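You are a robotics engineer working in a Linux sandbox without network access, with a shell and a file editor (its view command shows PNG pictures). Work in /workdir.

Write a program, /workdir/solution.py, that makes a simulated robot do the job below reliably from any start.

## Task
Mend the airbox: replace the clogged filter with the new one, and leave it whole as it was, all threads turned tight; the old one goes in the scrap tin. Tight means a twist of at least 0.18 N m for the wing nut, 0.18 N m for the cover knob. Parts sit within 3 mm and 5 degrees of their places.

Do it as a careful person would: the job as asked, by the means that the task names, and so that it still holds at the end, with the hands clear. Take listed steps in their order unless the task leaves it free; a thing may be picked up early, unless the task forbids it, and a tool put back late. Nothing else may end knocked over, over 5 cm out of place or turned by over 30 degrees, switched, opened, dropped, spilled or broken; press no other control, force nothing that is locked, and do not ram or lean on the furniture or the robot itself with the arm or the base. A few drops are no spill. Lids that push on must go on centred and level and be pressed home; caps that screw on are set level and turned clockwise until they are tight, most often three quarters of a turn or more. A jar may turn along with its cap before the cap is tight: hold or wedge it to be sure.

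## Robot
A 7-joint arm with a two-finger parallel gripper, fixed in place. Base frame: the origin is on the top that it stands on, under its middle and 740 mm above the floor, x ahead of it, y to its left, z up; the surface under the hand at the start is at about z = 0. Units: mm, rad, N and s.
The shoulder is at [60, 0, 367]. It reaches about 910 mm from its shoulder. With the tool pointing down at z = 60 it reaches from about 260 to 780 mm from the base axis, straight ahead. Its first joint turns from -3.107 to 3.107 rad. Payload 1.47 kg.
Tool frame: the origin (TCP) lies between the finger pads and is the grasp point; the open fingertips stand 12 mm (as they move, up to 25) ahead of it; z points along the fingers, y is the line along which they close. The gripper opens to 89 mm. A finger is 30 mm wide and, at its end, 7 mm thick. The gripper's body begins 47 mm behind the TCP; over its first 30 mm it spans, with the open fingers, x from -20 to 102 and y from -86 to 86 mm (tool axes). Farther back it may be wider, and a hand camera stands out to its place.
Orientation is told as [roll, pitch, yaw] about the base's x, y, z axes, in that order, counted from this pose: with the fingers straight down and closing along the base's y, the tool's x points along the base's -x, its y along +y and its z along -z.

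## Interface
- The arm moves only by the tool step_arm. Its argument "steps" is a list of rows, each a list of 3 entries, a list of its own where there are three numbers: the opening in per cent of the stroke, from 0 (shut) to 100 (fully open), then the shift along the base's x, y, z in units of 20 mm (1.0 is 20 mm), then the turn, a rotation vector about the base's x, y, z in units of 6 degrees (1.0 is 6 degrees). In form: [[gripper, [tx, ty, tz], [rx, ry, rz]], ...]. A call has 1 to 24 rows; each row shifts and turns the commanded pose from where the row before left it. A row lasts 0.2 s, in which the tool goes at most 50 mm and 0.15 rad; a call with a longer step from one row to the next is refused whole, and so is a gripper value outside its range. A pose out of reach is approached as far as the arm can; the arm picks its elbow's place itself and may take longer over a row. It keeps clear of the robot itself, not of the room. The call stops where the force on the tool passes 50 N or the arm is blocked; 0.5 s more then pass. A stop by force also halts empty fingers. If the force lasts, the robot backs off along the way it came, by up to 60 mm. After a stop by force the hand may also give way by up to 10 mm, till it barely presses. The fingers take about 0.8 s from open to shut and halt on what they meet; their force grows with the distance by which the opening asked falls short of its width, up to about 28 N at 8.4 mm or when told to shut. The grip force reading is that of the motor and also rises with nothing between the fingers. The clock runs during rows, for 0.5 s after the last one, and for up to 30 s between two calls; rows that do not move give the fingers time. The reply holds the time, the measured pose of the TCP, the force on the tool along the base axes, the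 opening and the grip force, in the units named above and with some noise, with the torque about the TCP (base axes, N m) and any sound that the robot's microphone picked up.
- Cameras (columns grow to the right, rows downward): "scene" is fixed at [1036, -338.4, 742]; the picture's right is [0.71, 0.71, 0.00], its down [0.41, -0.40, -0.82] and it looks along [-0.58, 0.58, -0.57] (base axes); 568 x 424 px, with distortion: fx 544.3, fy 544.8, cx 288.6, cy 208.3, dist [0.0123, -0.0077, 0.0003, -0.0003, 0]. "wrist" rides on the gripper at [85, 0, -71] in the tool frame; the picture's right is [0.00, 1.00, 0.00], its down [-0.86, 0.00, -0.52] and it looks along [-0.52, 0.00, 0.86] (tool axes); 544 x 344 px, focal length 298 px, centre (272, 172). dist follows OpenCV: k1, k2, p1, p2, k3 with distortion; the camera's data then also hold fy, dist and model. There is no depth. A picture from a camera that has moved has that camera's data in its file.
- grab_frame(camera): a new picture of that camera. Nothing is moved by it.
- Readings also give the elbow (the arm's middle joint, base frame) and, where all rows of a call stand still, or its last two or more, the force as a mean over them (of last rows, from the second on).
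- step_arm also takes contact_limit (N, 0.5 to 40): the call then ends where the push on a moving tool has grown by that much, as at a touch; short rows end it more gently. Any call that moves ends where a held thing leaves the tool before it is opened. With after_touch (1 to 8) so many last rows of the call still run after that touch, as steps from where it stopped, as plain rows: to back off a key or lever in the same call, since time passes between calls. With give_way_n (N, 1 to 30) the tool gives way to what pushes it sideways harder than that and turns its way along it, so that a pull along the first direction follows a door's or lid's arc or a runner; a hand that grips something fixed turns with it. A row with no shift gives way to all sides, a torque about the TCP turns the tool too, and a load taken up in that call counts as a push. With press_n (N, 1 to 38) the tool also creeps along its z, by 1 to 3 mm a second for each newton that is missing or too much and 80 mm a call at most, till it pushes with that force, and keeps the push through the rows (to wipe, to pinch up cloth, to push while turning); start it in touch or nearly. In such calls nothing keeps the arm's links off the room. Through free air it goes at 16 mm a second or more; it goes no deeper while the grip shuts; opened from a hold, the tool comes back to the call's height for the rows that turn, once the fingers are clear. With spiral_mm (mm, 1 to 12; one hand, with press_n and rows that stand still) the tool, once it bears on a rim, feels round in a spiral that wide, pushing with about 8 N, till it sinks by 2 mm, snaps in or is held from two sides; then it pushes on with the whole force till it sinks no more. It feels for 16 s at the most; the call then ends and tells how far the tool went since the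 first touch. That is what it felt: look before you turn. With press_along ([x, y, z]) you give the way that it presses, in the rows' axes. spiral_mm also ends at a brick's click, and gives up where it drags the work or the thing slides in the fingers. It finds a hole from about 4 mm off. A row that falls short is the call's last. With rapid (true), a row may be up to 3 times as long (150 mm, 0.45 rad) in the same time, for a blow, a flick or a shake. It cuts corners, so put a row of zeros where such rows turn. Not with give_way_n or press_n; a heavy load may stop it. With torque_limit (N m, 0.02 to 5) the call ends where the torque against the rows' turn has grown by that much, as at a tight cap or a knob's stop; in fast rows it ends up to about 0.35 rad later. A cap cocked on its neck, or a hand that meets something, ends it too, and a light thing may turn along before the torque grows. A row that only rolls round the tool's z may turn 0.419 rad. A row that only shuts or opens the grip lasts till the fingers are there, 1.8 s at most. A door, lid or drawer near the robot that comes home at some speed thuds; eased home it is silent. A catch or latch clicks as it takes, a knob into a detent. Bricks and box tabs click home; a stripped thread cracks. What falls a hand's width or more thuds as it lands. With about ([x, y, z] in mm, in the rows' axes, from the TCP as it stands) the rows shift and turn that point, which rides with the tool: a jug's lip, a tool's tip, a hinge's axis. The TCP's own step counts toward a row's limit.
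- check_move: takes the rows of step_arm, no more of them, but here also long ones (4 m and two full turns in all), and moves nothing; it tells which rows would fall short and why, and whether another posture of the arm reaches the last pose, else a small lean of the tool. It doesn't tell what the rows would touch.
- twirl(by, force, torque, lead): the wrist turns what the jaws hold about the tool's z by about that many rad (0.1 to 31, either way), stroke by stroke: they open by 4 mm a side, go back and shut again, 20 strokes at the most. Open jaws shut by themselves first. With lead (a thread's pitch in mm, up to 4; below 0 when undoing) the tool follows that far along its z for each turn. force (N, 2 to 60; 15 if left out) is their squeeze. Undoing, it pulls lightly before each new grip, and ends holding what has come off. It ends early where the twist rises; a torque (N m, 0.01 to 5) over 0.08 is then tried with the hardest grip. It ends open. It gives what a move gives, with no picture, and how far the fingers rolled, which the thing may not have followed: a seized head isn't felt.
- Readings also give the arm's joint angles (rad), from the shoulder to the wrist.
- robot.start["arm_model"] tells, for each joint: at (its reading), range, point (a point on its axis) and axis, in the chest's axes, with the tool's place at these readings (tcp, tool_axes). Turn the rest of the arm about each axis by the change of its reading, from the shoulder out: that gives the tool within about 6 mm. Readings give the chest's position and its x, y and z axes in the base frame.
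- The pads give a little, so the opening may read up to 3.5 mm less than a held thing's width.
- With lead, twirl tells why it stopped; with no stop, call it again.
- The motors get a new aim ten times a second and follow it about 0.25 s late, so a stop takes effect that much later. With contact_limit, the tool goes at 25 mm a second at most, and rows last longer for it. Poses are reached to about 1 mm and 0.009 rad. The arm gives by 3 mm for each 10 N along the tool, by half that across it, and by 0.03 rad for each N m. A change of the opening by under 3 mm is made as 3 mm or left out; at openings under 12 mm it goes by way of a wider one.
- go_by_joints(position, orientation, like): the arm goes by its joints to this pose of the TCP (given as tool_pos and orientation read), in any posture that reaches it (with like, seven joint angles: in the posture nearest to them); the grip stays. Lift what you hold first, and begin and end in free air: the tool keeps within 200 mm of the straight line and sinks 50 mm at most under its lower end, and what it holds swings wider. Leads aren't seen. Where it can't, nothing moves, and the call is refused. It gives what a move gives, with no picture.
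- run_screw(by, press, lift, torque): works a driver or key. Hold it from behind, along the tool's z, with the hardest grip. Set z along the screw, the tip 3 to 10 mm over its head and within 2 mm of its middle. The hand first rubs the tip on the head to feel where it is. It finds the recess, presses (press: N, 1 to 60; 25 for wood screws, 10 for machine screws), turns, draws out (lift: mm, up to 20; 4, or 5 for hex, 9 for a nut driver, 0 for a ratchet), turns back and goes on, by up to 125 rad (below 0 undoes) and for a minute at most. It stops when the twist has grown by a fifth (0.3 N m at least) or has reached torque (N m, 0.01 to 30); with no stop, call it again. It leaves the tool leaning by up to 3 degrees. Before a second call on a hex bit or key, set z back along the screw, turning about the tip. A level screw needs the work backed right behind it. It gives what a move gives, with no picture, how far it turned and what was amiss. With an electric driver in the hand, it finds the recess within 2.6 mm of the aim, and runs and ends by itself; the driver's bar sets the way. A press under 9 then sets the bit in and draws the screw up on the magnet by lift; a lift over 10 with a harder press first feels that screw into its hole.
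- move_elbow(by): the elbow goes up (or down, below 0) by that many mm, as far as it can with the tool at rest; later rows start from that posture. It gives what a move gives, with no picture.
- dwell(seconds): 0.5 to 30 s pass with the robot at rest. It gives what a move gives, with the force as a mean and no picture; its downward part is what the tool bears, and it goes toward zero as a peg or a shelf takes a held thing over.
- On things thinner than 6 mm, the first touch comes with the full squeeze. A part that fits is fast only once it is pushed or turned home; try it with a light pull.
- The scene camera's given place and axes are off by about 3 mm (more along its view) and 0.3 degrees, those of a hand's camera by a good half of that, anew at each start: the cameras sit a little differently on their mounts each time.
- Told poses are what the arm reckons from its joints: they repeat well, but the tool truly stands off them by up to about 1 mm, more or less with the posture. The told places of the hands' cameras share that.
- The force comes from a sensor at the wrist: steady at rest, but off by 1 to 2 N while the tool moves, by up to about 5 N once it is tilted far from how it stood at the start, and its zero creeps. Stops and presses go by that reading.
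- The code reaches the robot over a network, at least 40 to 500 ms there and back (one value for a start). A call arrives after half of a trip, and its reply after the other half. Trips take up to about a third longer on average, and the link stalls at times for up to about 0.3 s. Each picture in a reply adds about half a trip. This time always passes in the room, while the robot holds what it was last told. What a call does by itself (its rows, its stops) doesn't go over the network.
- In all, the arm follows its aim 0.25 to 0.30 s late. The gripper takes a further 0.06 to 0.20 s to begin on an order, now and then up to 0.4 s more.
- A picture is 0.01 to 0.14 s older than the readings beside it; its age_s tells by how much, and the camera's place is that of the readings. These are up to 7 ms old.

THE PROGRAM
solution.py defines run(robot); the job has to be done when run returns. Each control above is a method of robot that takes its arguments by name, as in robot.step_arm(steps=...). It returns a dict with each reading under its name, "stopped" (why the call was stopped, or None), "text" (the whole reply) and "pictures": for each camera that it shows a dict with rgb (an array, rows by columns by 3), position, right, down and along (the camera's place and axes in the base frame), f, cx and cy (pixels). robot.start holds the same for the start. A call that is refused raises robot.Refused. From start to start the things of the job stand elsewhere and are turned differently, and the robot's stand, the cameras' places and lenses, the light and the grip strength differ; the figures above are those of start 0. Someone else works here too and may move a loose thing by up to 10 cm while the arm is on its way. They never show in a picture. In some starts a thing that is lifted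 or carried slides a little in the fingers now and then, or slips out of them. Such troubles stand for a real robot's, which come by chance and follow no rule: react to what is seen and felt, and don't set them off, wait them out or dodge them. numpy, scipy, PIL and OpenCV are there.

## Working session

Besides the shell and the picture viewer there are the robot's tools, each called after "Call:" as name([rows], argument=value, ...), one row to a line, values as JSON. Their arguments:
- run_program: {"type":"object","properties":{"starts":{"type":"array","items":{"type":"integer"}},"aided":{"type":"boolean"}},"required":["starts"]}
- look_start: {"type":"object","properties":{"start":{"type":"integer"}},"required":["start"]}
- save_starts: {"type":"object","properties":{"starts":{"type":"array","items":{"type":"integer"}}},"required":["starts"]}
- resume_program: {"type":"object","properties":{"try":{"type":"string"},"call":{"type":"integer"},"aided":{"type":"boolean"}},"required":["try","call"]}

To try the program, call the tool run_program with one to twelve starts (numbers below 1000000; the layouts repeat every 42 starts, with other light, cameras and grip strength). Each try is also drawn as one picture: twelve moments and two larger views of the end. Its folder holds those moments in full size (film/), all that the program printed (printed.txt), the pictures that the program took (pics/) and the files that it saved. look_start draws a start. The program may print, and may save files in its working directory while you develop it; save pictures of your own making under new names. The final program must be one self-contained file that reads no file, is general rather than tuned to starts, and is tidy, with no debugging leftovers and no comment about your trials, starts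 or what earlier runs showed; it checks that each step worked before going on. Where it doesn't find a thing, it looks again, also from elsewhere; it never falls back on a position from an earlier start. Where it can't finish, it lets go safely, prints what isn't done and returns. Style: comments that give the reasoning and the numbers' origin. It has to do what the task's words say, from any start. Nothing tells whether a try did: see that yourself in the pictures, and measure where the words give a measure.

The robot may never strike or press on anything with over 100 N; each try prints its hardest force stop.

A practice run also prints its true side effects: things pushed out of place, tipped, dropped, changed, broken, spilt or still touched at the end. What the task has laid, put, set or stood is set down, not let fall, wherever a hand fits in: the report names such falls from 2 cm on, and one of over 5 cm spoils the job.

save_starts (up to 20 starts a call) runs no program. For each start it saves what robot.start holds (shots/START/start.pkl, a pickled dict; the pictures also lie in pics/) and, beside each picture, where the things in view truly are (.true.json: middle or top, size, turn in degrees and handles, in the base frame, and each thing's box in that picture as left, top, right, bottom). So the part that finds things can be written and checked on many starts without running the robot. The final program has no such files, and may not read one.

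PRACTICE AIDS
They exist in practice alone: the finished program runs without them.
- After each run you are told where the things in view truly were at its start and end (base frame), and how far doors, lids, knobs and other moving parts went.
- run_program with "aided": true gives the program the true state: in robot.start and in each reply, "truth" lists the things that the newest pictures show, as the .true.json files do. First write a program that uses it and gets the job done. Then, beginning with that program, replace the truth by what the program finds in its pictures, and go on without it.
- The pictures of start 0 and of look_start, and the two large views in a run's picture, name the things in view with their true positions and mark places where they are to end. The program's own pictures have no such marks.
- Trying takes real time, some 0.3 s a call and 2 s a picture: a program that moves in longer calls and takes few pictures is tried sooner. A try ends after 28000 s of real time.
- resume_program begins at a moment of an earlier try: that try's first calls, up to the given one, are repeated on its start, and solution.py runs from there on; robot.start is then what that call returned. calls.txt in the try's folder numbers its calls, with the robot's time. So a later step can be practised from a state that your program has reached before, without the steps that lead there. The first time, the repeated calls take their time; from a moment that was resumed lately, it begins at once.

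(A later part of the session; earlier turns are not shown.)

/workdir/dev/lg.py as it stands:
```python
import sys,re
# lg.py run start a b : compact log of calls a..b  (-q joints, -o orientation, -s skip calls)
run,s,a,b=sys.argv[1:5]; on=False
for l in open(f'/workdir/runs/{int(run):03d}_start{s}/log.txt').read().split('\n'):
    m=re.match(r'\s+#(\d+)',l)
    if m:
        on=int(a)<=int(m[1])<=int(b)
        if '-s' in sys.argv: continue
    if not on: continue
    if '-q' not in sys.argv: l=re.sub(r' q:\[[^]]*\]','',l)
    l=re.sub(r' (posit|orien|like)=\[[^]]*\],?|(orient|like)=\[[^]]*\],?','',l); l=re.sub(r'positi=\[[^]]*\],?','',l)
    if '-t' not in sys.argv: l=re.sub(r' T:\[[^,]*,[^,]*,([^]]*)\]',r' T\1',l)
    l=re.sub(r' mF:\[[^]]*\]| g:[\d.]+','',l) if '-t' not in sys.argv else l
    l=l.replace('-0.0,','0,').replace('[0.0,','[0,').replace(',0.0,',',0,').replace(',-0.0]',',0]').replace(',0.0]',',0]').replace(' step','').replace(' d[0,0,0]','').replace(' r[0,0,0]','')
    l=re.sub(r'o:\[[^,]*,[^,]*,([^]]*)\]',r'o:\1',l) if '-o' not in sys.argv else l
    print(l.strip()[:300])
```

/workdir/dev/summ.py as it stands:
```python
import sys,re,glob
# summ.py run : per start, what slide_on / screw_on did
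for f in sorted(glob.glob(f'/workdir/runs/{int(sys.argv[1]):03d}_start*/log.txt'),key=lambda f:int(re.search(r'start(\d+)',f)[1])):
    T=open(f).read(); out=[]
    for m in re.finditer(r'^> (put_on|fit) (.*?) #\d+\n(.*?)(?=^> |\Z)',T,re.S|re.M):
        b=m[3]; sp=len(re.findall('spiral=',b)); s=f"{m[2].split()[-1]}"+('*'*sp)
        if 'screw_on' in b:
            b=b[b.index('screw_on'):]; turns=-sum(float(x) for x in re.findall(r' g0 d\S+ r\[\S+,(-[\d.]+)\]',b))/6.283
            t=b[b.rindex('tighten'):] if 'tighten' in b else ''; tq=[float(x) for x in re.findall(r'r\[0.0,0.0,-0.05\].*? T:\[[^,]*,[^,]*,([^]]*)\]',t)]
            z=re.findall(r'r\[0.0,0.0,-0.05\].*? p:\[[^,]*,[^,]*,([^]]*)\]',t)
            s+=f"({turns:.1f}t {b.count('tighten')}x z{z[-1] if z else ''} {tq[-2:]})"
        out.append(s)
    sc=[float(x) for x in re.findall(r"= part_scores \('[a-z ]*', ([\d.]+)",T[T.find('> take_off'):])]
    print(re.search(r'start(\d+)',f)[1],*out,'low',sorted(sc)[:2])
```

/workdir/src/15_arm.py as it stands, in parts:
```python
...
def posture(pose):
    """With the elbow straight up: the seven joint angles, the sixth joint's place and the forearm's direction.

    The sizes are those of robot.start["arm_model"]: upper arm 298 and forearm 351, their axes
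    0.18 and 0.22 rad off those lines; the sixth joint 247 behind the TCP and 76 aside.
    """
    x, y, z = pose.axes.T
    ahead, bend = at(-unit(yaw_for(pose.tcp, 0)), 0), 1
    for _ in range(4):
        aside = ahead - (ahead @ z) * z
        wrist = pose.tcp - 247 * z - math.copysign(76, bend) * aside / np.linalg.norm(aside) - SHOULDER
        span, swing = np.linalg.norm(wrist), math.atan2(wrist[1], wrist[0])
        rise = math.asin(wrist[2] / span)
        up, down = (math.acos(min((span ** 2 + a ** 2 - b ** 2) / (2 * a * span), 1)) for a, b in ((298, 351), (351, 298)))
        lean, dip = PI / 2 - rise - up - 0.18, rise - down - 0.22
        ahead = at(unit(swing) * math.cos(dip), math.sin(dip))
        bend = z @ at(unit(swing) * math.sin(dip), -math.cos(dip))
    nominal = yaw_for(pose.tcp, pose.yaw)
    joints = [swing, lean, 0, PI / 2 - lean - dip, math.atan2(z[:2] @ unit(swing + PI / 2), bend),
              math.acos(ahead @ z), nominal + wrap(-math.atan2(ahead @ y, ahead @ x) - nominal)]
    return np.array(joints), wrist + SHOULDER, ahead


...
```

Call:
run_program(starts=[1,2,11,15,20,27,12,6,10,21,25,29], aided=true)

```text
start 1: the program ran to its end; ended at 975 s after 569 calls; force stops 0; side effects: none; picture: runs/027_start1/film.png
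truly, at the start (base frame, mm): new filter middle [144.0, -488.0, 23.0], turned 30.0 degrees; airbox cover middle [290.0, -630.0, 117.0], turned -90.0 degrees; cover knob middle [290.0, -630.0, 178.0], turned -90.0 degrees; air scrap top [200.0, -789.0, 4.0], turned -122.0 degrees
truly, at the end (base frame, mm): airbox cover middle [290.0, -631.0, 117.0], turned -120.0 degrees; cover knob middle [290.0, -630.0, 178.0], turned 151.0 degrees; clogged filter middle [203.0, -789.0, 27.0], turned -142.0 degrees; air scrap top [200.0, -789.0, 4.0], turned -122.0 degrees; leaflet middle [525.0, -657.0, 133.0], turned -82.0 degrees; scrap tin middle [200.0, -789.0, 14.0], turned -122.0 degrees
Trying again with the filter lid: the filter lid has been moved. #302
Trying again with the cover knob: it slipped out of the fingers. #488
The airbox is mended, and the clogged filter is in the tin. #567

start 2: the program ran to its end; ended at 830 s after 515 calls; force stops 0; side effects: none; picture: runs/027_start2/film.png
truly, at the start (base frame, mm): new filter middle [304.0, 142.0, 23.0], turned 132.0 degrees; airbox cover middle [480.0, 240.0, 117.0], turned 0.0 degrees; cover knob middle [480.0, 240.0, 178.0], turned 0.0 degrees; air scrap top [688.0, 250.0, 4.0], turned 11.0 degrees
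truly, at the end (base frame, mm): airbox cover middle [480.0, 241.0, 117.0], turned -15.0 degrees; cover knob middle [480.0, 240.0, 178.0], turned 112.0 degrees; clogged filter middle [692.0, 254.0, 27.0], turned 0.0 degrees; air scrap top [688.0, 250.0, 4.0], turned 11.0 degrees; leaflet middle [523.0, 471.0, 133.0], turned -5.0 degrees; scrap tin middle [688.0, 250.0, 14.0], turned 11.0 degrees
The airbox is mended, and the clogged filter is in the tin. #514

start 11: the program ran to its end; ended at 961 s after 493 calls; force stops 0; side effects: none; picture: runs/027_start11/film.png
truly, at the start (base frame, mm): new filter middle [198.0, 247.0, 23.0], turned 12.0 degrees; airbox cover middle [380.0, 240.0, 117.0], turned 0.0 degrees; cover knob middle [380.0, 240.0, 178.0], turned 0.0 degrees; air scrap top [600.0, 207.0, 4.0], turned 17.0 degrees
truly, at the end (base frame, mm): airbox cover middle [380.0, 241.0, 117.0], turned 0.0 degrees; cover knob middle [519.0, -40.0, 10.0], turned -179.0 degrees; clogged filter middle [608.0, 210.0, 27.0], turned -2.0 degrees; air scrap top [600.0, 207.0, 4.0], turned 17.0 degrees; scrap tin middle [600.0, 207.0, 14.0], turned 17.0 degrees; leaflet middle [588.0, 491.0, 133.0], turned -5.0 degrees
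Trying again with the new filter: the new filter does not go on. #293
Trying again with the cover: the cover does not go on. #487
Giving up: the cover catches on something. Not done: put on the cover, put on the cover knob. #488

start 15: the program ran to its end; ended at 818 s after 515 calls; force stops 0; side effects: none; picture: runs/027_start15/film.png
truly, at the start (base frame, mm): new filter middle [248.0, 366.0, 23.0], turned 88.0 degrees; airbox cover middle [241.0, 580.0, 117.0], turned 45.0 degrees; cover knob middle [241.0, 580.0, 178.0], turned 45.0 degrees; air scrap top [449.0, 584.0, 4.0], turned 32.0 degrees
truly, at the end (base frame, mm): airbox cover middle [240.0, 580.0, 117.0], turned 45.0 degrees; cover knob middle [241.0, 580.0, 178.0], turned -51.0 degrees; clogged filter middle [451.0, 589.0, 27.0], turned 44.0 degrees; air scrap top [449.0, 584.0, 4.0], turned 32.0 degrees; leaflet middle [145.0, 834.0, 133.0], turned 50.0 degrees; scrap tin middle [449.0, 584.0, 14.0], turned 32.0 degrees
The airbox is mended, and the clogged filter is in the tin. #514

start 20: the program ran to its end; ended at 445 s after 279 calls; force stops 0; side effects: none; picture: runs/027_start20/film.png
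truly, at the start (base frame, mm): new filter middle [197.0, 188.0, 23.0], turned 133.0 degrees; airbox cover middle [330.0, 290.0, 117.0], turned 0.0 degrees; cover knob middle [330.0, 290.0, 178.0], turned 0.0 degrees; air scrap top [452.0, 140.0, 4.0], turned -33.0 degrees; leaflet middle [367.0, 542.0, 133.0], turned -1.0 degrees
truly, at the end (base frame, mm): new filter middle [197.0, 188.0, 23.0], turned 133.0 degrees; filter lid middle [40.0, 390.0, 12.0], turned 0.0 degrees; stud seal middle [550.0, 51.0, 6.0], turned -26.0 degrees; airbox cover middle [529.0, 320.0, 51.0], turned -30.0 degrees; wing nut middle [449.0, -8.0, 10.0], turned 103.0 degrees; cover knob middle [629.0, 182.0, 10.0], turned 121.0 degrees; clogged filter middle [452.0, 149.0, 27.0], turned 1.0 degrees; air scrap top [452.0, 140.0, 4.0], turned -33.0 degrees; scrap tin middle [452.0, 140.0, 14.0], turned -33.0 degrees; leaflet middle [367.0, 542.0, 133.0], turned -1.0 degrees; vent plug middle [-105.0, 258.0, 9.0], turned 0.0 degrees
CRASH ValueError('math domain error') ['attempt', 'fit', 'pick_up_filter', 'options', '<genexpr>', 'merit', 'posture', '<genexpr>'] # 279

start 27: the program ran to its end; ended at 547 s after 315 calls; force stops 0; side effects: none; picture: runs/027_start27/film.png
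truly, at the start (base frame, mm): new filter middle [233.0, 45.0, 23.0], turned 121.0 degrees; airbox cover middle [403.0, -63.0, 117.0], turned -45.0 degrees; cover knob middle [403.0, -63.0, 178.0], turned -45.0 degrees; air scrap top [543.0, -219.0, 4.0], turned -48.0 degrees
truly, at the end (base frame, mm): new filter middle [233.0, 45.0, 23.0], turned 121.0 degrees; filter lid middle [403.0, 197.0, 12.0], turned -45.0 degrees; stud seal middle [519.0, -366.0, 6.0], turned -135.0 degrees; airbox cover middle [263.0, -244.0, 51.0], turned -45.0 degrees; wing nut middle [424.0, -333.0, 10.0], turned 57.0 degrees; cover knob middle [373.0, -383.0, 10.0], turned 149.0 degrees; clogged filter middle [540.0, -217.0, 27.0], turned -46.0 degrees; air scrap top [543.0, -219.0, 4.0], turned -48.0 degrees; leaflet middle [706.0, -10.0, 133.0], turned -51.0 degrees; vent plug middle [73.0, 221.0, 9.0], turned -45.0 degrees; scrap tin middle [543.0, -219.0, 14.0], turned -48.0 degrees
Trying again with the cover knob: it slipped out of the fingers. #89
Trying again with the seal: it slipped out of the fingers. #146
CRASH ValueError('math domain error') ['attempt', 'fit', 'pick_up_filter', 'options', '<genexpr>', 'merit', 'posture', '<genexpr>'] # 313

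start 12: the program ran to its end; ended at 938 s after 532 calls; force stops 0; side effects: none; picture: runs/027_start12/film.png
truly, at the start (base frame, mm): new filter middle [341.0, 79.0, 23.0], turned -121.0 degrees; airbox cover middle [380.0, 240.0, 117.0], turned 0.0 degrees; cover knob middle [380.0, 240.0, 178.0], turned 0.0 degrees; air scrap top [616.0, 203.0, 4.0], turned -14.0 degrees; leaflet middle [523.0, 485.0, 133.0], turned 10.0 degrees
truly, at the end (base frame, mm): airbox cover middle [380.0, 239.0, 117.0], turned -18.0 degrees; cover knob middle [380.0, 240.0, 178.0], turned 113.0 degrees; clogged filter middle [614.0, 206.0, 27.0], turned -35.0 degrees; air scrap top [616.0, 203.0, 4.0], turned -14.0 degrees; leaflet middle [523.0, 485.0, 133.0], turned 10.0 degrees; scrap tin middle [616.0, 203.0, 14.0], turned -14.0 degrees
The airbox is mended, and the clogged filter is in the tin. #531

start 6: the program ran to its end; ended at 888 s after 514 calls; force stops 0; side effects: none; picture: runs/027_start6/film.png
truly, at the start (base frame, mm): new filter middle [219.0, -344.0, 23.0], turned 175.0 degrees; airbox cover middle [290.0, -530.0, 117.0], turned -90.0 degrees; cover knob middle [290.0, -530.0, 178.0], turned -90.0 degrees; air scrap top [282.0, -784.0, 4.0], turned -68.0 degrees; vent plug middle [258.0, -95.0, 9.0], turned -90.0 degrees; gear cover middle [345.0, 0.0, 23.0], turned -90.0 degrees; oil seal middle [258.0, -40.0, 4.0], turned -90.0 degrees
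truly, at the end (base frame, mm): airbox cover middle [291.0, -530.0, 117.0], turned -90.0 degrees; cover knob middle [290.0, -530.0, 178.0], turned -109.0 degrees; clogged filter middle [282.0, -788.0, 27.0], turned -103.0 degrees; air scrap top [282.0, -784.0, 4.0], turned -68.0 degrees; scrap tin middle [282.0, -784.0, 14.0], turned -68.0 degrees; leaflet middle [557.0, -742.0, 133.0], turned -89.0 degrees
The airbox is mended, and the clogged filter is in the tin. #513

start 10: the program ran to its end; ended at 917 s after 518 calls; force stops 0; side effects: none; picture: runs/027_start10/film.png
truly, at the start (base frame, mm): new filter middle [28.0, 355.0, 23.0], turned -115.0 degrees; airbox cover middle [99.0, 509.0, 117.0], turned 45.0 degrees; cover knob middle [99.0, 509.0, 178.0], turned 45.0 degrees; air scrap top [277.0, 637.0, 4.0], turned 44.0 degrees; leaflet middle [44.0, 808.0, 133.0], turned 47.0 degrees
truly, at the end (base frame, mm): airbox cover middle [100.0, 510.0, 117.0], turned 75.0 degrees; cover knob middle [99.0, 509.0, 178.0], turned 0.0 degrees; clogged filter middle [278.0, 642.0, 27.0], turned 43.0 degrees; air scrap top [277.0, 637.0, 4.0], turned 44.0 degrees; scrap tin middle [277.0, 637.0, 14.0], turned 44.0 degrees; leaflet middle [44.0, 808.0, 133.0], turned 47.0 degrees
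The airbox is mended, and the clogged filter is in the tin. #517

start 21: the program ran to its end; ended at 476 s after 273 calls; force stops 0; side effects: none; picture: runs/027_start21/film.png
truly, at the start (base frame, mm): new filter middle [271.0, -87.0, 23.0], turned 174.0 degrees; airbox cover middle [474.0, -63.0, 117.0], turned -45.0 degrees; cover knob middle [474.0, -63.0, 178.0], turned -45.0 degrees; air scrap top [658.0, -209.0, 4.0], turned -17.0 degrees
truly, at the end (base frame, mm): new filter middle [271.0, -87.0, 23.0], turned 174.0 degrees; filter lid middle [375.0, -244.0, 12.0], turned -45.0 degrees; stud seal middle [604.0, -343.0, 6.0], turned -120.0 degrees; airbox cover middle [373.0, 107.0, 51.0], turned -45.0 degrees; wing nut middle [505.0, -304.0, 10.0], turned 8.0 degrees; cover knob middle [425.0, -375.0, 10.0], turned 166.0 degrees; clogged filter middle [658.0, -205.0, 27.0], turned -45.0 degrees; air scrap top [658.0, -209.0, 4.0], turned -17.0 degrees; scrap tin middle [658.0, -209.0, 14.0], turned -17.0 degrees; leaflet middle [729.0, 51.0, 133.0], turned -39.0 degrees
CRASH ValueError('math domain error') ['attempt', 'fit', 'pick_up_filter', 'options', '<genexpr>', 'merit', 'posture', '<genexpr>'] # 273

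start 25: the program ran to its end; ended at 881 s after 517 calls; force stops 0; side effects: none; picture: runs/027_start25/film.png
truly, at the start (base frame, mm): new filter middle [60.0, 396.0, 23.0], turned -77.0 degrees; airbox cover middle [170.0, 580.0, 117.0], turned 45.0 degrees; cover knob middle [170.0, 580.0, 178.0], turned 45.0 degrees; air scrap top [303.0, 696.0, 4.0], turned 39.0 degrees
truly, at the end (base frame, mm): airbox cover middle [169.0, 580.0, 117.0], turned 0.0 degrees; cover knob middle [170.0, 580.0, 178.0], turned -22.0 degrees; clogged filter middle [296.0, 695.0, 27.0], turned 28.0 degrees; air scrap top [303.0, 696.0, 4.0], turned 39.0 degrees; leaflet middle [47.0, 814.0, 133.0], turned 54.0 degrees; scrap tin middle [303.0, 696.0, 14.0], turned 39.0 degrees
The airbox is mended, and the clogged filter is in the tin. #516

start 29: the program ran to its end; ended at 456 s after 330 calls; force stops 0; side effects: air knob on the floor; picture: runs/027_start29/film.png
truly, at the start (base frame, mm): new filter middle [189.0, 331.0, 23.0], turned -27.0 degrees; airbox cover middle [380.0, 240.0, 117.0], turned 0.0 degrees; cover knob middle [380.0, 240.0, 178.0], turned 0.0 degrees; air scrap top [599.0, 283.0, 4.0], turned 12.0 degrees
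truly, at the end (base frame, mm): new filter middle [189.0, 331.0, 23.0], turned -27.0 degrees; airbox cover middle [380.0, 240.0, 117.0], turned 0.0 degrees; air scrap top [599.0, 283.0, 4.0], turned 12.0 degrees; scrap tin middle [599.0, 283.0, 14.0], turned 12.0 degrees; rocker arm middle [680.0, 48.0, 7.0], turned -12.0 degrees
Trying again with the cover knob: it slipped out of the fingers. #86
Trying again with the cover knob: the cover knob was not found. #163
Trying again with the cover knob: the cover knob was missed. #173
Trying again with the cover knob: the cover knob was not found. #246
Trying again with the cover knob: the cover knob was missed. #255
Giving up: the cover knob was not found. Not done: take off the cover knob, take off the cover, take off the s #328
```

```bash
cd /workdir && sed -i 's|math.acos(min((span \*\* 2 + a \*\* 2 - b \*\* 2) / (2 \* a \* span), 1))|math.acos(np.clip((span ** 2 + a ** 2 - b ** 2) / (2 * a * span), -1, 1))|' src/15_arm.py && grep -c "np.clip((span" src/15_arm.py; python3 dev/lg.py 27 29 81 93 | cut -c1-220; echo; python3 dev/lg.py 27 27 85 95 | cut -c1-220; echo;  python3 dev/lg.py 27 27 143 152 | cut -c1-250; echo; python3 dev/lg.py 27 1 487 494 | cut -c1-250
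```

```text
1
#81 144 n1 g58 d[0,0.1,-0.3]  p:[381.2,240.4,202.0] o:1.047 F:[0.1,0.1,0] T0.0 w:52.4
#82 145 n1 g0  p:[381.0,240.5,202.1] o:1.047 T-0.01 w:34.4
#83 149 n14 g0 r[0,0,5.24]  p:[381.2,240.0,202.4] o:0.003 F:[0,-0.3,0.1] T0.01 w:34.4
#84 151 n6 g0 d[0,0,9.0] contac=7 p:[381.1,240.1,211.8] o:0.002 F:[-0.3,-0.1,0] T0.01 w:34.4
>> park #84
>>> set_down #84
#85 152 n3 g0 d[0,0,13.8] contac=15 p:[381.2,240.1,225.6] o:0.002 F:[-0.2,0.1,-0.1] T0.01 w:34.4
#86 155 n6 g0 d[84.9,-130.0,0] r[0,0,-0.65]  p:[466.4,109.8,224.7] o:-0.651 F:[-0.1,0.1,-0.2] T0.01 w:34.4
PRINT Trying again with the cover knob: it slipped out of the fingers.
> after_slip cover knob #86
#87 158 n1 g58  p:[551.2,-20.6,225.4] o:-1.311 T0.01 w:51.6 heard:thud,thud
> take_off cover knob #87
>> pick_up cover knob #87
>>> sight cover knob #87
#88 160 n1 g58 d[0,0,14.6]  p:[550.9,-20.2,240.4] o:-1.309 F:[-0.1,0.2,0.1] T0.01 w:51.6
#89 161 n1 g58 d[0.1,-0.1,-0.1]  p:[551.0,-20.4,240.2] o:-1.311 F:[0,-0.1,0.2] T0.01 w:51.6
#90 162 n1 g100  p:[551.0,-20.4,240.1] o:-1.311 T0.02 w:88.4
#91 163 n1 g100  p:[551.0,-20.4,240.2] o:-1.311 T0.01 w:88.4
PIC 9 pick_up/sight/search_part/viewpoints/look_at new filter:[189, 331, 23]y-27t0 airbox cover:[380, 240, 117]y0t0 cover knob:[562, -270, -730]y148t0
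= part_scores ('cover knob', 0.0, [361.0, -210.0])
#93 165 n2 g100 d[0,0,59.9]  p:[551.5,-20.6,300.5] o:-1.309 F:[-0.1,0.2,0.4] T0.0 w:88.4

#85 150 n5 g0 d[-15.0,-160.0,0] r[0,0,-0.52]  p:[387.5,-223.1,224.9] o:-1.312 F:[-0.6,-0.3,-0.5] T0.02 w:34.3
#86 151 go_b   p:[387.6,-223.0,225.2] o:-1.309 F:[-0.4,-0.4,-0.6] T0.02 w:34.3
#87 153 n5 g0 d[-14.8,-159.6,-0.2] r[0,0,-0.52]  p:[372.5,-382.6,224.1] o:-1.835 F:[-0.5,-0.1,-0.2] T0.02 w:34.3
#88 154 go_b   p:[372.9,-382.1,223.6] o:-1.833 F:[-0.2,-0.2,-0.1] T0.03 w:34.3
#89 156 n5 g0 d[-0.1,-0.5,-141.1]  p:[372.8,-383.1,83.6] o:-1.833 F:[-0.3,-0.3,-0.3] T0.02 w:34.3
PRINT Trying again with the cover knob: it slipped out of the fingers.
> after_slip cover knob #89
#90 159 n1 g58  p:[372.7,-382.9,64.2] o:-1.832 T0.02 w:52.0
> take_off cover knob #90
>> pick_up cover knob #90
>>> sight cover knob #90
#91 160 n4 g58 d[0,0,175.7]  p:[372.8,-382.8,239.9] o:-1.832 F:[-0.3,-0.2,0.1] T0.02 w:52.0
#92 162 n1 g58 d[-0.1,0,0]  p:[373.0,-382.9,240.0] o:-1.832 F:[-0.6,-0.3,-0.6] T0.02 w:52.0
#93 163 n1 g100  p:[373.0,-382.9,239.9] o:-1.832 T0.01 w:88.7
#94 164 n1 g100  p:[373.0,-382.9,239.9] o:-1.832 T0.02 w:88.7
PIC 9 pick_up/sight/search_part/viewpoints/look_at new filter:[233, 45, 23]y121t0 airbox cover:[403, -63, 117]y-45t0 cover knob:[374, -383, 10]y149t0
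= part_scores ('cover knob', 1.0, [372.0, -382.0])

#143 245 n12 g0 d[0,0,57.5] contac=15 p:[403.0,-62.1,225.4] o:2.373 F:[-0.4,-0.4,-0.4] T0.02 w:14.8
#144 246 n3 g0 r[0,0,-0.84]  p:[403.0,-62.3,225.0] o:1.532 F:[-0.4,-0.3,-0.4] T0.02 w:14.8
#145 247 go_b   p:[403.1,-62.1,224.9] o:1.534 F:[-0.4,-0.4,-0.1] T0.02 w:14.8
#146 250 n8 g0 d[119.7,-300.5,0.1] r[0,0,-0.49]  p:[523.0,-363.6,224.8] o:1.049 F:[-0.7,-0.3,-0.4] T0.03 w:14.8
PRINT Trying again with the seal: it slipped out of the fingers.
> after_slip seal #146
#147 253 n1 g38  p:[523.1,-362.0,81.7] o:1.049 T0.02 w:34.0
> take_off seal #147
>> pick_up seal #147
>>> sight seal #147
#148 255 n4 g38 d[0,0,158.3]  p:[522.7,-361.8,240.5] o:1.049 F:[-0.3,-0.2,-0.2] T0.01 w:34.0
#149 256 n1 g38 d[0.1,-0.1,-0.2]  p:[522.7,-361.9,240.0] o:1.049 F:[-0.3,-0.4,-0.4] T0.01 w:34.0
#150 258 n1 g100  p:[522.6,-362.0,239.6] o:1.049 T0.01 w:88.7
#151 259 n1 g100  p:[522.6,-362.0,239.6] o:1.049 T0.02 w:88.7
PIC 13 pick_up/sight/search_part/viewpoints/look_at new filter:[233, 45, 23]y121t0 filter lid:[403, -63, 117]y-45t0 stud seal:[520, -366, 6]y-135t0 airbox cover:[263, -244, 51]y-45t0 wing nut:[403, -63, 138]y-45t0 cover knob:[373, -383, 10]y149t0 clo
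= part_scores ('seal', 1.0, [519.0, -366.0])

#487 837 n7 g0 d[0,0,197.5]  p:[50.5,-412.4,224.3] o:2.618 F:[0.3,0.1,-0.3] T0.02 w:33.3
#488 839 n4 g0 r[0,0,1.55]  p:[50.5,-412.9,225.0] o:-2.119 F:[0.2,0,0] T0.02 w:31.3
PRINT Trying again with the cover knob: it slipped out of the fingers.
> after_slip cover knob #488
#489 841 n1 g58  p:[58.0,-419.2,224.8] o:-2.103 T0.01 w:51.7
> put_on cover knob #489
>> pick_up cover knob #489
>>> sight cover knob #489
#490 842 n1 g58 d[0,0,15.1]  p:[57.4,-419.0,240.2] o:-2.103 F:[0.1,0,0.5] T0.02 w:51.7
#491 843 n1 g58 d[0.1,0,-0.1] r[0,0,0.01]  p:[57.3,-419.2,240.1] o:-2.095 F:[0,0.1,0.1] T0.02 w:51.7
#492 844 n1 g100  p:[57.3,-419.2,240.1] o:-2.095 T0.02 w:88.7
#493 845 n1 g100  p:[57.3,-419.2,240.1] o:-2.095 T0.02 w:88.7
PIC 32 pick_up/sight/search_part/viewpoints/look_at new filter:[290, -630, 89]y-4t0 airbox cover:[290, -631, 117]y-120t0 cover knob:[200, -306, 10]y-129t0 clogged filter:[203, -789, 27]y-142t0
= part_scores ('cover knob', 0.0, [-132.0, -609.0])
```

```bash
cd /workdir && python3 dev/summ.py 27; python3 dev/lg.py 27 11 481 493 | cut -c1-300
```

```text
1 filter lid lid* nut*(6.6t 1x z156.8 [0.47, 0.59]) seal* cover* knob knob(6.7t 1x z196.0 [0.22, 0.38]) low [0.0, 0.01]
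2 filter* lid nut(6.5t 1x z156.8 [0.38, 0.44]) seal* cover knob(6.7t 1x z196.3 [0.33, 0.39]) low [0.69, 0.92]
6 filter lid nut(6.5t 1x z156.9 [0.38, 0.45]) seal* cover knob(6.7t 1x z195.8 [0.3, 0.37]) low [0.56, 0.89]
10 filter lid nut(6.5t 1x z157.3 [0.41, 0.45]) seal* cover knob*(6.7t 1x z196.1 [0.33, 0.34]) low [0.8, 1.0]
11 filter** filter lid nut*(6.5t 1x z156.6 [0.29, 0.39]) seal* cover** low [0.51, 0.74]
12 filter lid nut*(6.6t 1x z157.2 [0.49, 0.55]) seal* cover** knob*(6.7t 1x z196.7 [0.39, 0.38]) low [0.58, 0.73]
15 filter lid nut(6.5t 1x z157.7 [0.27, 0.41]) seal* cover knob(6.8t 1x z196.1 [0.29, 0.43]) low [0.66, 0.8]
20 filter low [1.0, 1.0]
21 filter low [1.0, 1.0]
25 filter lid nut(6.5t 1x z157.8 [0.4, 0.46]) seal* cover knob(6.7t 1x z196.5 [0.41, 0.38]) low [0.81, 0.88]
27 filter low [0.88, 1.0]
29 low [0.0, 0.0]
#481 930 n19 g0 d[0,0,-56.0] contac=4 p:[379.8,240.1,189.4] o:-2.357 F:[0.1,0.1,-0.9] T0.0 w:38.4
#482 932 n8 g0 d[0,0,-10.8] contac=3 p:[380.1,240.2,188.3] o:-2.357 F:[0.2,0.4,0.1] T-0.03 w:38.4 stopped in row 4:TOUCH
#483 939 n2 g0 press_=8,spiral=4,press_=[0, 0, -1] p:[378.5,240.2,188.7] o:-2.354 T-0.01 w:38.4 the tool went since the first touch:[-2.0,-0.4,0.3] stopped in row 2:it sank and bears again,or is held from two sides; the commanded pose is now the measured one
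#484 940 n1 g0 d[0,0,-1.1] contac=4 p:[378.4,240.4,188.7] o:-2.354 F:[0.1,-0.6,3.3] T0.02 w:38.4
#485 942 n6 g0 d[0,0,-9.0] contac=3 p:[378.5,240.4,188.7] o:-2.353 F:[-0.1,0,1.2] T-0.01 w:38.4 stopped in row 3:TOUCH
#486 951 n2 g0 press_=8,spiral=4,press_=[0, 0, -1] p:[378.3,239.8,193.5] o:-2.374 T-0.04 w:5.3 the tool went since the first touch:[-0.3,-0.7,4.9] stopped in row 2:it sank and bears again,or is held from two sides; the commanded pose is now the measured one
#487 952 n2 g0 d[0,0,-5.9] r[0.01,0,0] contac=4 p:[378.3,239.8,193.5] o:-2.374 F:[0.9,0.6,0.6] T-0.04 w:5.3 stopped in row 2:TOUCH
PRINT Trying again with the cover: the cover does not go on.
> park #487
>> set_down #487
#488 954 n24 g0 d[0,0,115.8] contac=15 p:[378.3,239.8,193.5] o:-2.372 F:[1.4,1.1,-2.4] T-0.02 w:5.3 stopped in row 3:TOUCH
PRINT Giving up: the cover catches on something. Not done: put on the cover, put on the cover knob.
> withdraw #488
>> park #488
>>> set_down #488
#489 955 n24 g0 d[0,0,115.8] contac=15 p:[378.3,239.7,193.5] o:-2.372 F:[0.9,0.6,-2.5] T-0.01 w:5.3 stopped in row 3:TOUCH
#490 956 n16 g0 d[0,0,-76.9] contac=4 p:[378.3,239.7,193.5] o:-2.372 F:[-0.3,-0.1,0.3] T-0.01 w:5.3 stopped in row 2:TOUCH
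#491 958 n1 g67  p:[378.6,239.8,193.8] o:-2.372 T-0.01 w:59.5
#492 959 n2 g67 d[0,0,35.0]  p:[377.9,239.4,228.8] o:-2.372 F:[0.2,0,0.2] T-0.01 w:59.5
#493 960 n2 g67 d[0,0,71.4]  p:[378.0,239.8,299.8] o:-2.372 F:[0,-0.2,0.4] T-0.01 w:59.5
```

```bash
cd /workdir && ls && ls src dev && wc -l src/* && cat src/10_head* src/12_parts* src/15_arm*
```

```text
dev
pics
runs
shots
solution.py
src
start0
dev:
README
__pycache__
base.py
build.py
cal.pkl
ds.py
fk.py
lg.py
ml.py
mont.py
qq.py
sol.py
summ.py
t_box.py
t_cal.py
t_f2.py
t_f3.py
t_f4.py
t_f5.py
t_feat.py
t_h.py
t_h2.py
t_occ.py
t_stat.py
t_tin.py
t_w.py
undefined.py
x_aided.py
x_log.py
x_probe.py
x_survey.py
x_trace.py

src:
10_head.py
12_parts.py
15_arm.py
20_view.py
30_find.py
40_room.py
50_scout.py
60_job.py
   55 src/10_head.py
   16 src/12_parts.py
  212 src/15_arm.py
  118 src/20_view.py
  158 src/30_find.py
  115 src/40_room.py
  164 src/50_scout.py
  305 src/60_job.py
 1143 total
"""Replace the airbox's filter.

The airbox is a stack on one stud: filter, lid, wing nut, seal, cover, knob.
The parts come off from the top and are set down on free bench, the filters are
swapped, and the parts go back in reverse order. All lengths are in mm, in the
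base frame, with the bench at z = 0.
"""
import math
from collections import namedtuple
from contextlib import suppress
from functools import cached_property
from itertools import chain, product

import cv2
import numpy as np
from scipy.optimize import least_squares
from scipy.spatial.transform import Rotation

PI = math.pi


class Trouble(Exception):
    """A step did not work and cannot be put right."""


class Setback(Exception):
    """A step did not work, and is worth another try."""


class Slipped(Setback):
    """The held part has left the fingers."""


def unit(angle):
    return np.array([math.cos(angle), math.sin(angle)])


def at(xy, z):
    return np.array([xy[0], xy[1], z], float)


def gap(a, b):
    """Distance between two places as seen from above."""
    return math.hypot(a[0] - b[0], a[1] - b[1])


def wrap(angle, period=2 * PI):
    return (angle + period / 2) % period - period / 2


def ramp(value, low, high):
    """0 at low, 1 at high, linear between them."""
    return np.clip((value - low) / (high - low), 0, 1)


# The parts, measured on the airbox. seat: height of the underside when in place.
# hold: height of the TCP over the underside, such that the fingertips reach well down the
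# part and still clear what is under it. width: reading when held. opening: to pass over it.
Part = namedtuple("Part", "name radius height seat hold width opening")
KNOB = Part("cover knob", 18, 19, 169, 27.5, 33.6, 52)
COVER = Part("cover", 72, 103, 66, 116.6, 40, 60)
SEAL = Part("seal", 7.5, 12, 140, 27.5, 14.9, 34)
NUT = Part("wing nut", 20, 19, 128, 28, 16.6, 53)
LID = Part("filter lid", 60, 23, 105, 36.3, 34.1, 54)
OLD_FILTER = Part("clogged filter", 58, 46, 66, 46, 26.4, 42)
NEW_FILTER = OLD_FILTER._replace(name="new filter")

STUD_TOP = 179.5
TIN_HALF, TIN_RIM, TIN_FLOOR = 75, 28, 4


# ---------------------------------------------------------------- the arm

SHOULDER = np.array([60.0, 0.0, 367.0])
FINGERS_DOWN = np.diag([-1.0, 1.0, -1.0])
LEFT_LIMIT = 1.9  # rad of the first joint; beyond it the arm meets the post on its stand
STROKE = 0.89  # mm of opening for each per cent


class Pose(namedtuple("Pose", "tcp yaw pitch", defaults=(0.0,))):
    """A pose of the tool. Pitch is about the line of closing and lifts the camera's side.

    Yaw is not wrapped, so that it also tells how far the wrist is wound.
    """

    @property
    def turn(self):
        return Rotation.from_euler("yz", [self.pitch, self.yaw])

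    @property
    def axes(self):
        return self.turn.as_matrix() @ FINGERS_DOWN

    def at_height(self, z):
        return self._replace(tcp=at(self.tcp, z))

    def towards(self, other, share):
        return Pose(*(a + share * (b - a) for a, b in zip(self, other)))


def yaw_for(xy, roll):
    """The yaw at which the last joint reads `roll`; at 0 the camera is on the far side of the hand."""
    return math.atan2(xy[1] - SHOULDER[1], xy[0] - SHOULDER[0]) - PI - roll


def posture(pose):
    """With the elbow straight up: the seven joint angles, the sixth joint's place and the forearm's direction.

    The sizes are those of robot.start["arm_model"]: upper arm 298 and forearm 351, their axes
    0.18 and 0.22 rad off those lines; the sixth joint 247 behind the TCP and 76 aside.
    """
    x, y, z = pose.axes.T
    ahead, bend = at(-unit(yaw_for(pose.tcp, 0)), 0), 1
    for _ in range(4):
        aside = ahead - (ahead @ z) * z
        wrist = pose.tcp - 247 * z - math.copysign(76, bend) * aside / np.linalg.norm(aside) - SHOULDER
        span, swing = np.linalg.norm(wrist), math.atan2(wrist[1], wrist[0])
        rise = math.asin(wrist[2] / span)
        up, down = (math.acos(np.clip((span ** 2 + a ** 2 - b ** 2) / (2 * a * span), -1, 1)) for a, b in ((298, 351), (351, 298)))
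        lean, dip = PI / 2 - rise - up - 0.18, rise - down - 0.22
        ahead = at(unit(swing) * math.cos(dip), math.sin(dip))
        bend = z @ at(unit(swing) * math.sin(dip), -math.cos(dip))
    nominal = yaw_for(pose.tcp, pose.yaw)
    joints = [swing, lean, 0, PI / 2 - lean - dip, math.atan2(z[:2] @ unit(swing + PI / 2), bend),
              math.acos(ahead @ z), nominal + wrap(-math.atan2(ahead @ y, ahead @ x) - nominal)]
    return np.array(joints), wrist + SHOULDER, ahead


def ease(pose):
    """How far a pose is from the arm's limits: 1 is ample, below 0 is unusable."""
    joints, wrist, _ = posture(pose)
    span = np.linalg.norm(wrist - SHOULDER)
    # The hand must stay bent down from the forearm: where the two line up, the wrist flips over.
    bend = math.sin(joints[5]) * math.cos(joints[4])
    return min((646 - span) / 25, (span - 150) / 40, (bend - 0.05) / 0.2, (2.9 - abs(joints[6])) / 0.3,
               (LEFT_LIMIT - joints[0]) / 0.2, 1)


class Arm:
    """Moves the tool between poses, and keeps track of what has been commanded."""

    def __init__(self, robot):
        self.robot, self.reading = robot, robot.start
        self.grip = float(np.clip(self.width / STROKE, 0, 100))
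        self.call("move_elbow", by=200)
        self.adopt()

    def call(self, control, **arguments):
        """Use one of the robot's controls; returns why it was stopped, if it was."""
        self.reading = getattr(self.robot, control)(**arguments)
        stopped = self.reading["stopped"]
        if stopped and "left the tool" in stopped:
            self.adopt()
            raise Slipped("it slipped out of the fingers")
        return stopped

    @property
    def tcp(self):
        return np.array(self.reading["tool_pos"], float)

    @property
    def turn(self):
        return Rotation.from_euler("xyz", self.reading["orientation"])

    @property
    def axes(self):
        return self.turn.as_matrix() @ FINGERS_DOWN

    @property
    def width(self):
        return self.reading["width"]

    def adopt(self):
        """Take the measured pose for the commanded one, after a call that left that open."""
        wound = yaw_for(self.tcp, self.reading["joint angles"][6])
        _, pitch, yaw = self.reading["orientation"]
        self.pose, self.aim_turn = Pose(self.tcp, wound + wrap(yaw - wound), pitch), self.turn

    def send(self, rows, **options):
        rows = [[self.grip, (shift / 20).tolist(), (np.degrees(turn) / 6).tolist()] for shift, turn in rows]
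        for i in range(0, len(rows), 24):
            stopped = self.call("step_arm", steps=rows[i:i + 24], **options)
            if stopped:
                return stopped
        return None

    def rest(self, rows=1, **options):
        return self.send([(np.zeros(3), np.zeros(3))] * rows, **options)

    def open_to(self, width):
        self.grip = min(width / STROKE, 100)
        self.rest()

    def rows_to(self, goal, step):
        """Rows for a straight move, each within the limits of 50 mm and 0.15 rad."""
        way = goal.tcp - self.pose.tcp
        swing = abs(goal.yaw - self.pose.yaw) + abs(goal.pitch - self.pose.pitch)
        n = max(1, math.ceil(np.linalg.norm(way) / step), math.ceil(swing / 0.13))
        # Any tilt that is left over from a contact is taken out along the way.
        left = (self.aim_turn * self.pose.turn.inv()).as_rotvec()
        n = max(n, math.ceil(np.linalg.norm(left) / 0.015))
        turns = [Rotation.from_rotvec(left * (1 - i / n)) * self.pose.towards(goal, i / n).turn for i in range(n + 1)]
        return [(way / n, (b * a.inv()).as_rotvec()) for a, b in zip(turns, turns[1:])]

    def move(self, goal, step=45):
        """Go through free air, and make sure of arriving."""
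        for _ in range(4):
            stopped = self.send(self.rows_to(goal, step))
            if stopped:
                self.adopt()
                raise Trouble(f"the arm was stopped: {stopped}")
            self.pose, self.aim_turn = goal, goal.turn
            if self.settled():
                return
            self.adopt()
        raise Trouble("the arm cannot reach a pose that it needs")

    def settled(self):
        """Is the tool where it was sent? Poses are reached to about 1 mm and 0.009 rad."""
        for waits in (1, 0):
            miss, twist = self.tcp - self.pose.tcp, (self.turn * self.aim_turn.inv()).as_rotvec()
            if np.linalg.norm(miss) < 1.6 and np.linalg.norm(twist) < 0.016:
                # Each miss is mostly chance, so only a share of it is put down to the bookkeeping.
                self.pose = self.pose._replace(tcp=self.pose.tcp + 0.3 * miss)
                self.aim_turn = Rotation.from_rotvec(0.3 * twist) * self.aim_turn
                return True
            if waits:
                self.rest(2)
        return False

    def feel(self, z, step=5, limit=4):
        """Go straight up or down to a height, or until something is touched; True at a touch."""
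        goal = self.pose.at_height(z)
        stopped = self.send(self.rows_to(goal, step), contact_limit=limit)
        self.pose, self.aim_turn = goal, goal.turn
        if stopped or abs(self.tcp[2] - z) > 1.6:
            self.pose = goal.at_height(self.tcp[2])
        return bool(stopped)

    def spiral(self):
        """Let a part that bears on a rim feel its way in."""
        self.rest(2, press_n=8, spiral_mm=4, press_along=[0, 0, -1])
        self.adopt()

    def tidy_elbow(self):
        """Turning the hand lets the elbow wander aside, towards the joints' limits; bring it back up.

        By joints, and at most 0.4 rad at a time, so that the tool strays by no more than 6 mm.
        """
        for _ in range(5):
            joints = np.array(self.reading["joint angles"])
            if abs(joints[2]) < 0.3:
                return
            like = joints + min(1, 0.4 / abs(joints[2])) * (posture(self.pose)[0] - joints)
            try:
                stopped = self.call("go_by_joints", position=self.tcp.tolist(),
                                    orientation=list(self.reading["orientation"]), like=like.tolist())
            except self.robot.Refused:
                return
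            self.adopt()
            if stopped:
                raise Trouble(f"the arm was stopped: {stopped}")

    def fly(self, goal):
        """A long move through free air, in legs that are too short for the elbow to go far astray."""
        start = self.pose
        legs = math.ceil(len(self.rows_to(goal, 45)) / 8)
        for leg in range(1, legs + 1):
            self.move(start.towards(goal, leg / legs))
            self.tidy_elbow()

    def roll(self, angle, step=0.39, **options):
        """Turn about the upright tool's own axis, which may go at 0.419 rad a row."""
        n = math.ceil(abs(angle) / step)
        stopped = self.send([(np.zeros(3), np.array([0, 0, angle / n]))] * n, **options)
        if stopped:
            near = yaw_for(self.tcp, self.reading["joint angles"][6])
            angle = near + wrap(self.reading["orientation"][2] - near) - self.pose.yaw
        self.pose = self.pose._replace(yaw=self.pose.yaw + angle)
        self.aim_turn = Rotation.from_rotvec([0, 0, angle]) * self.aim_turn
        return stopped
```

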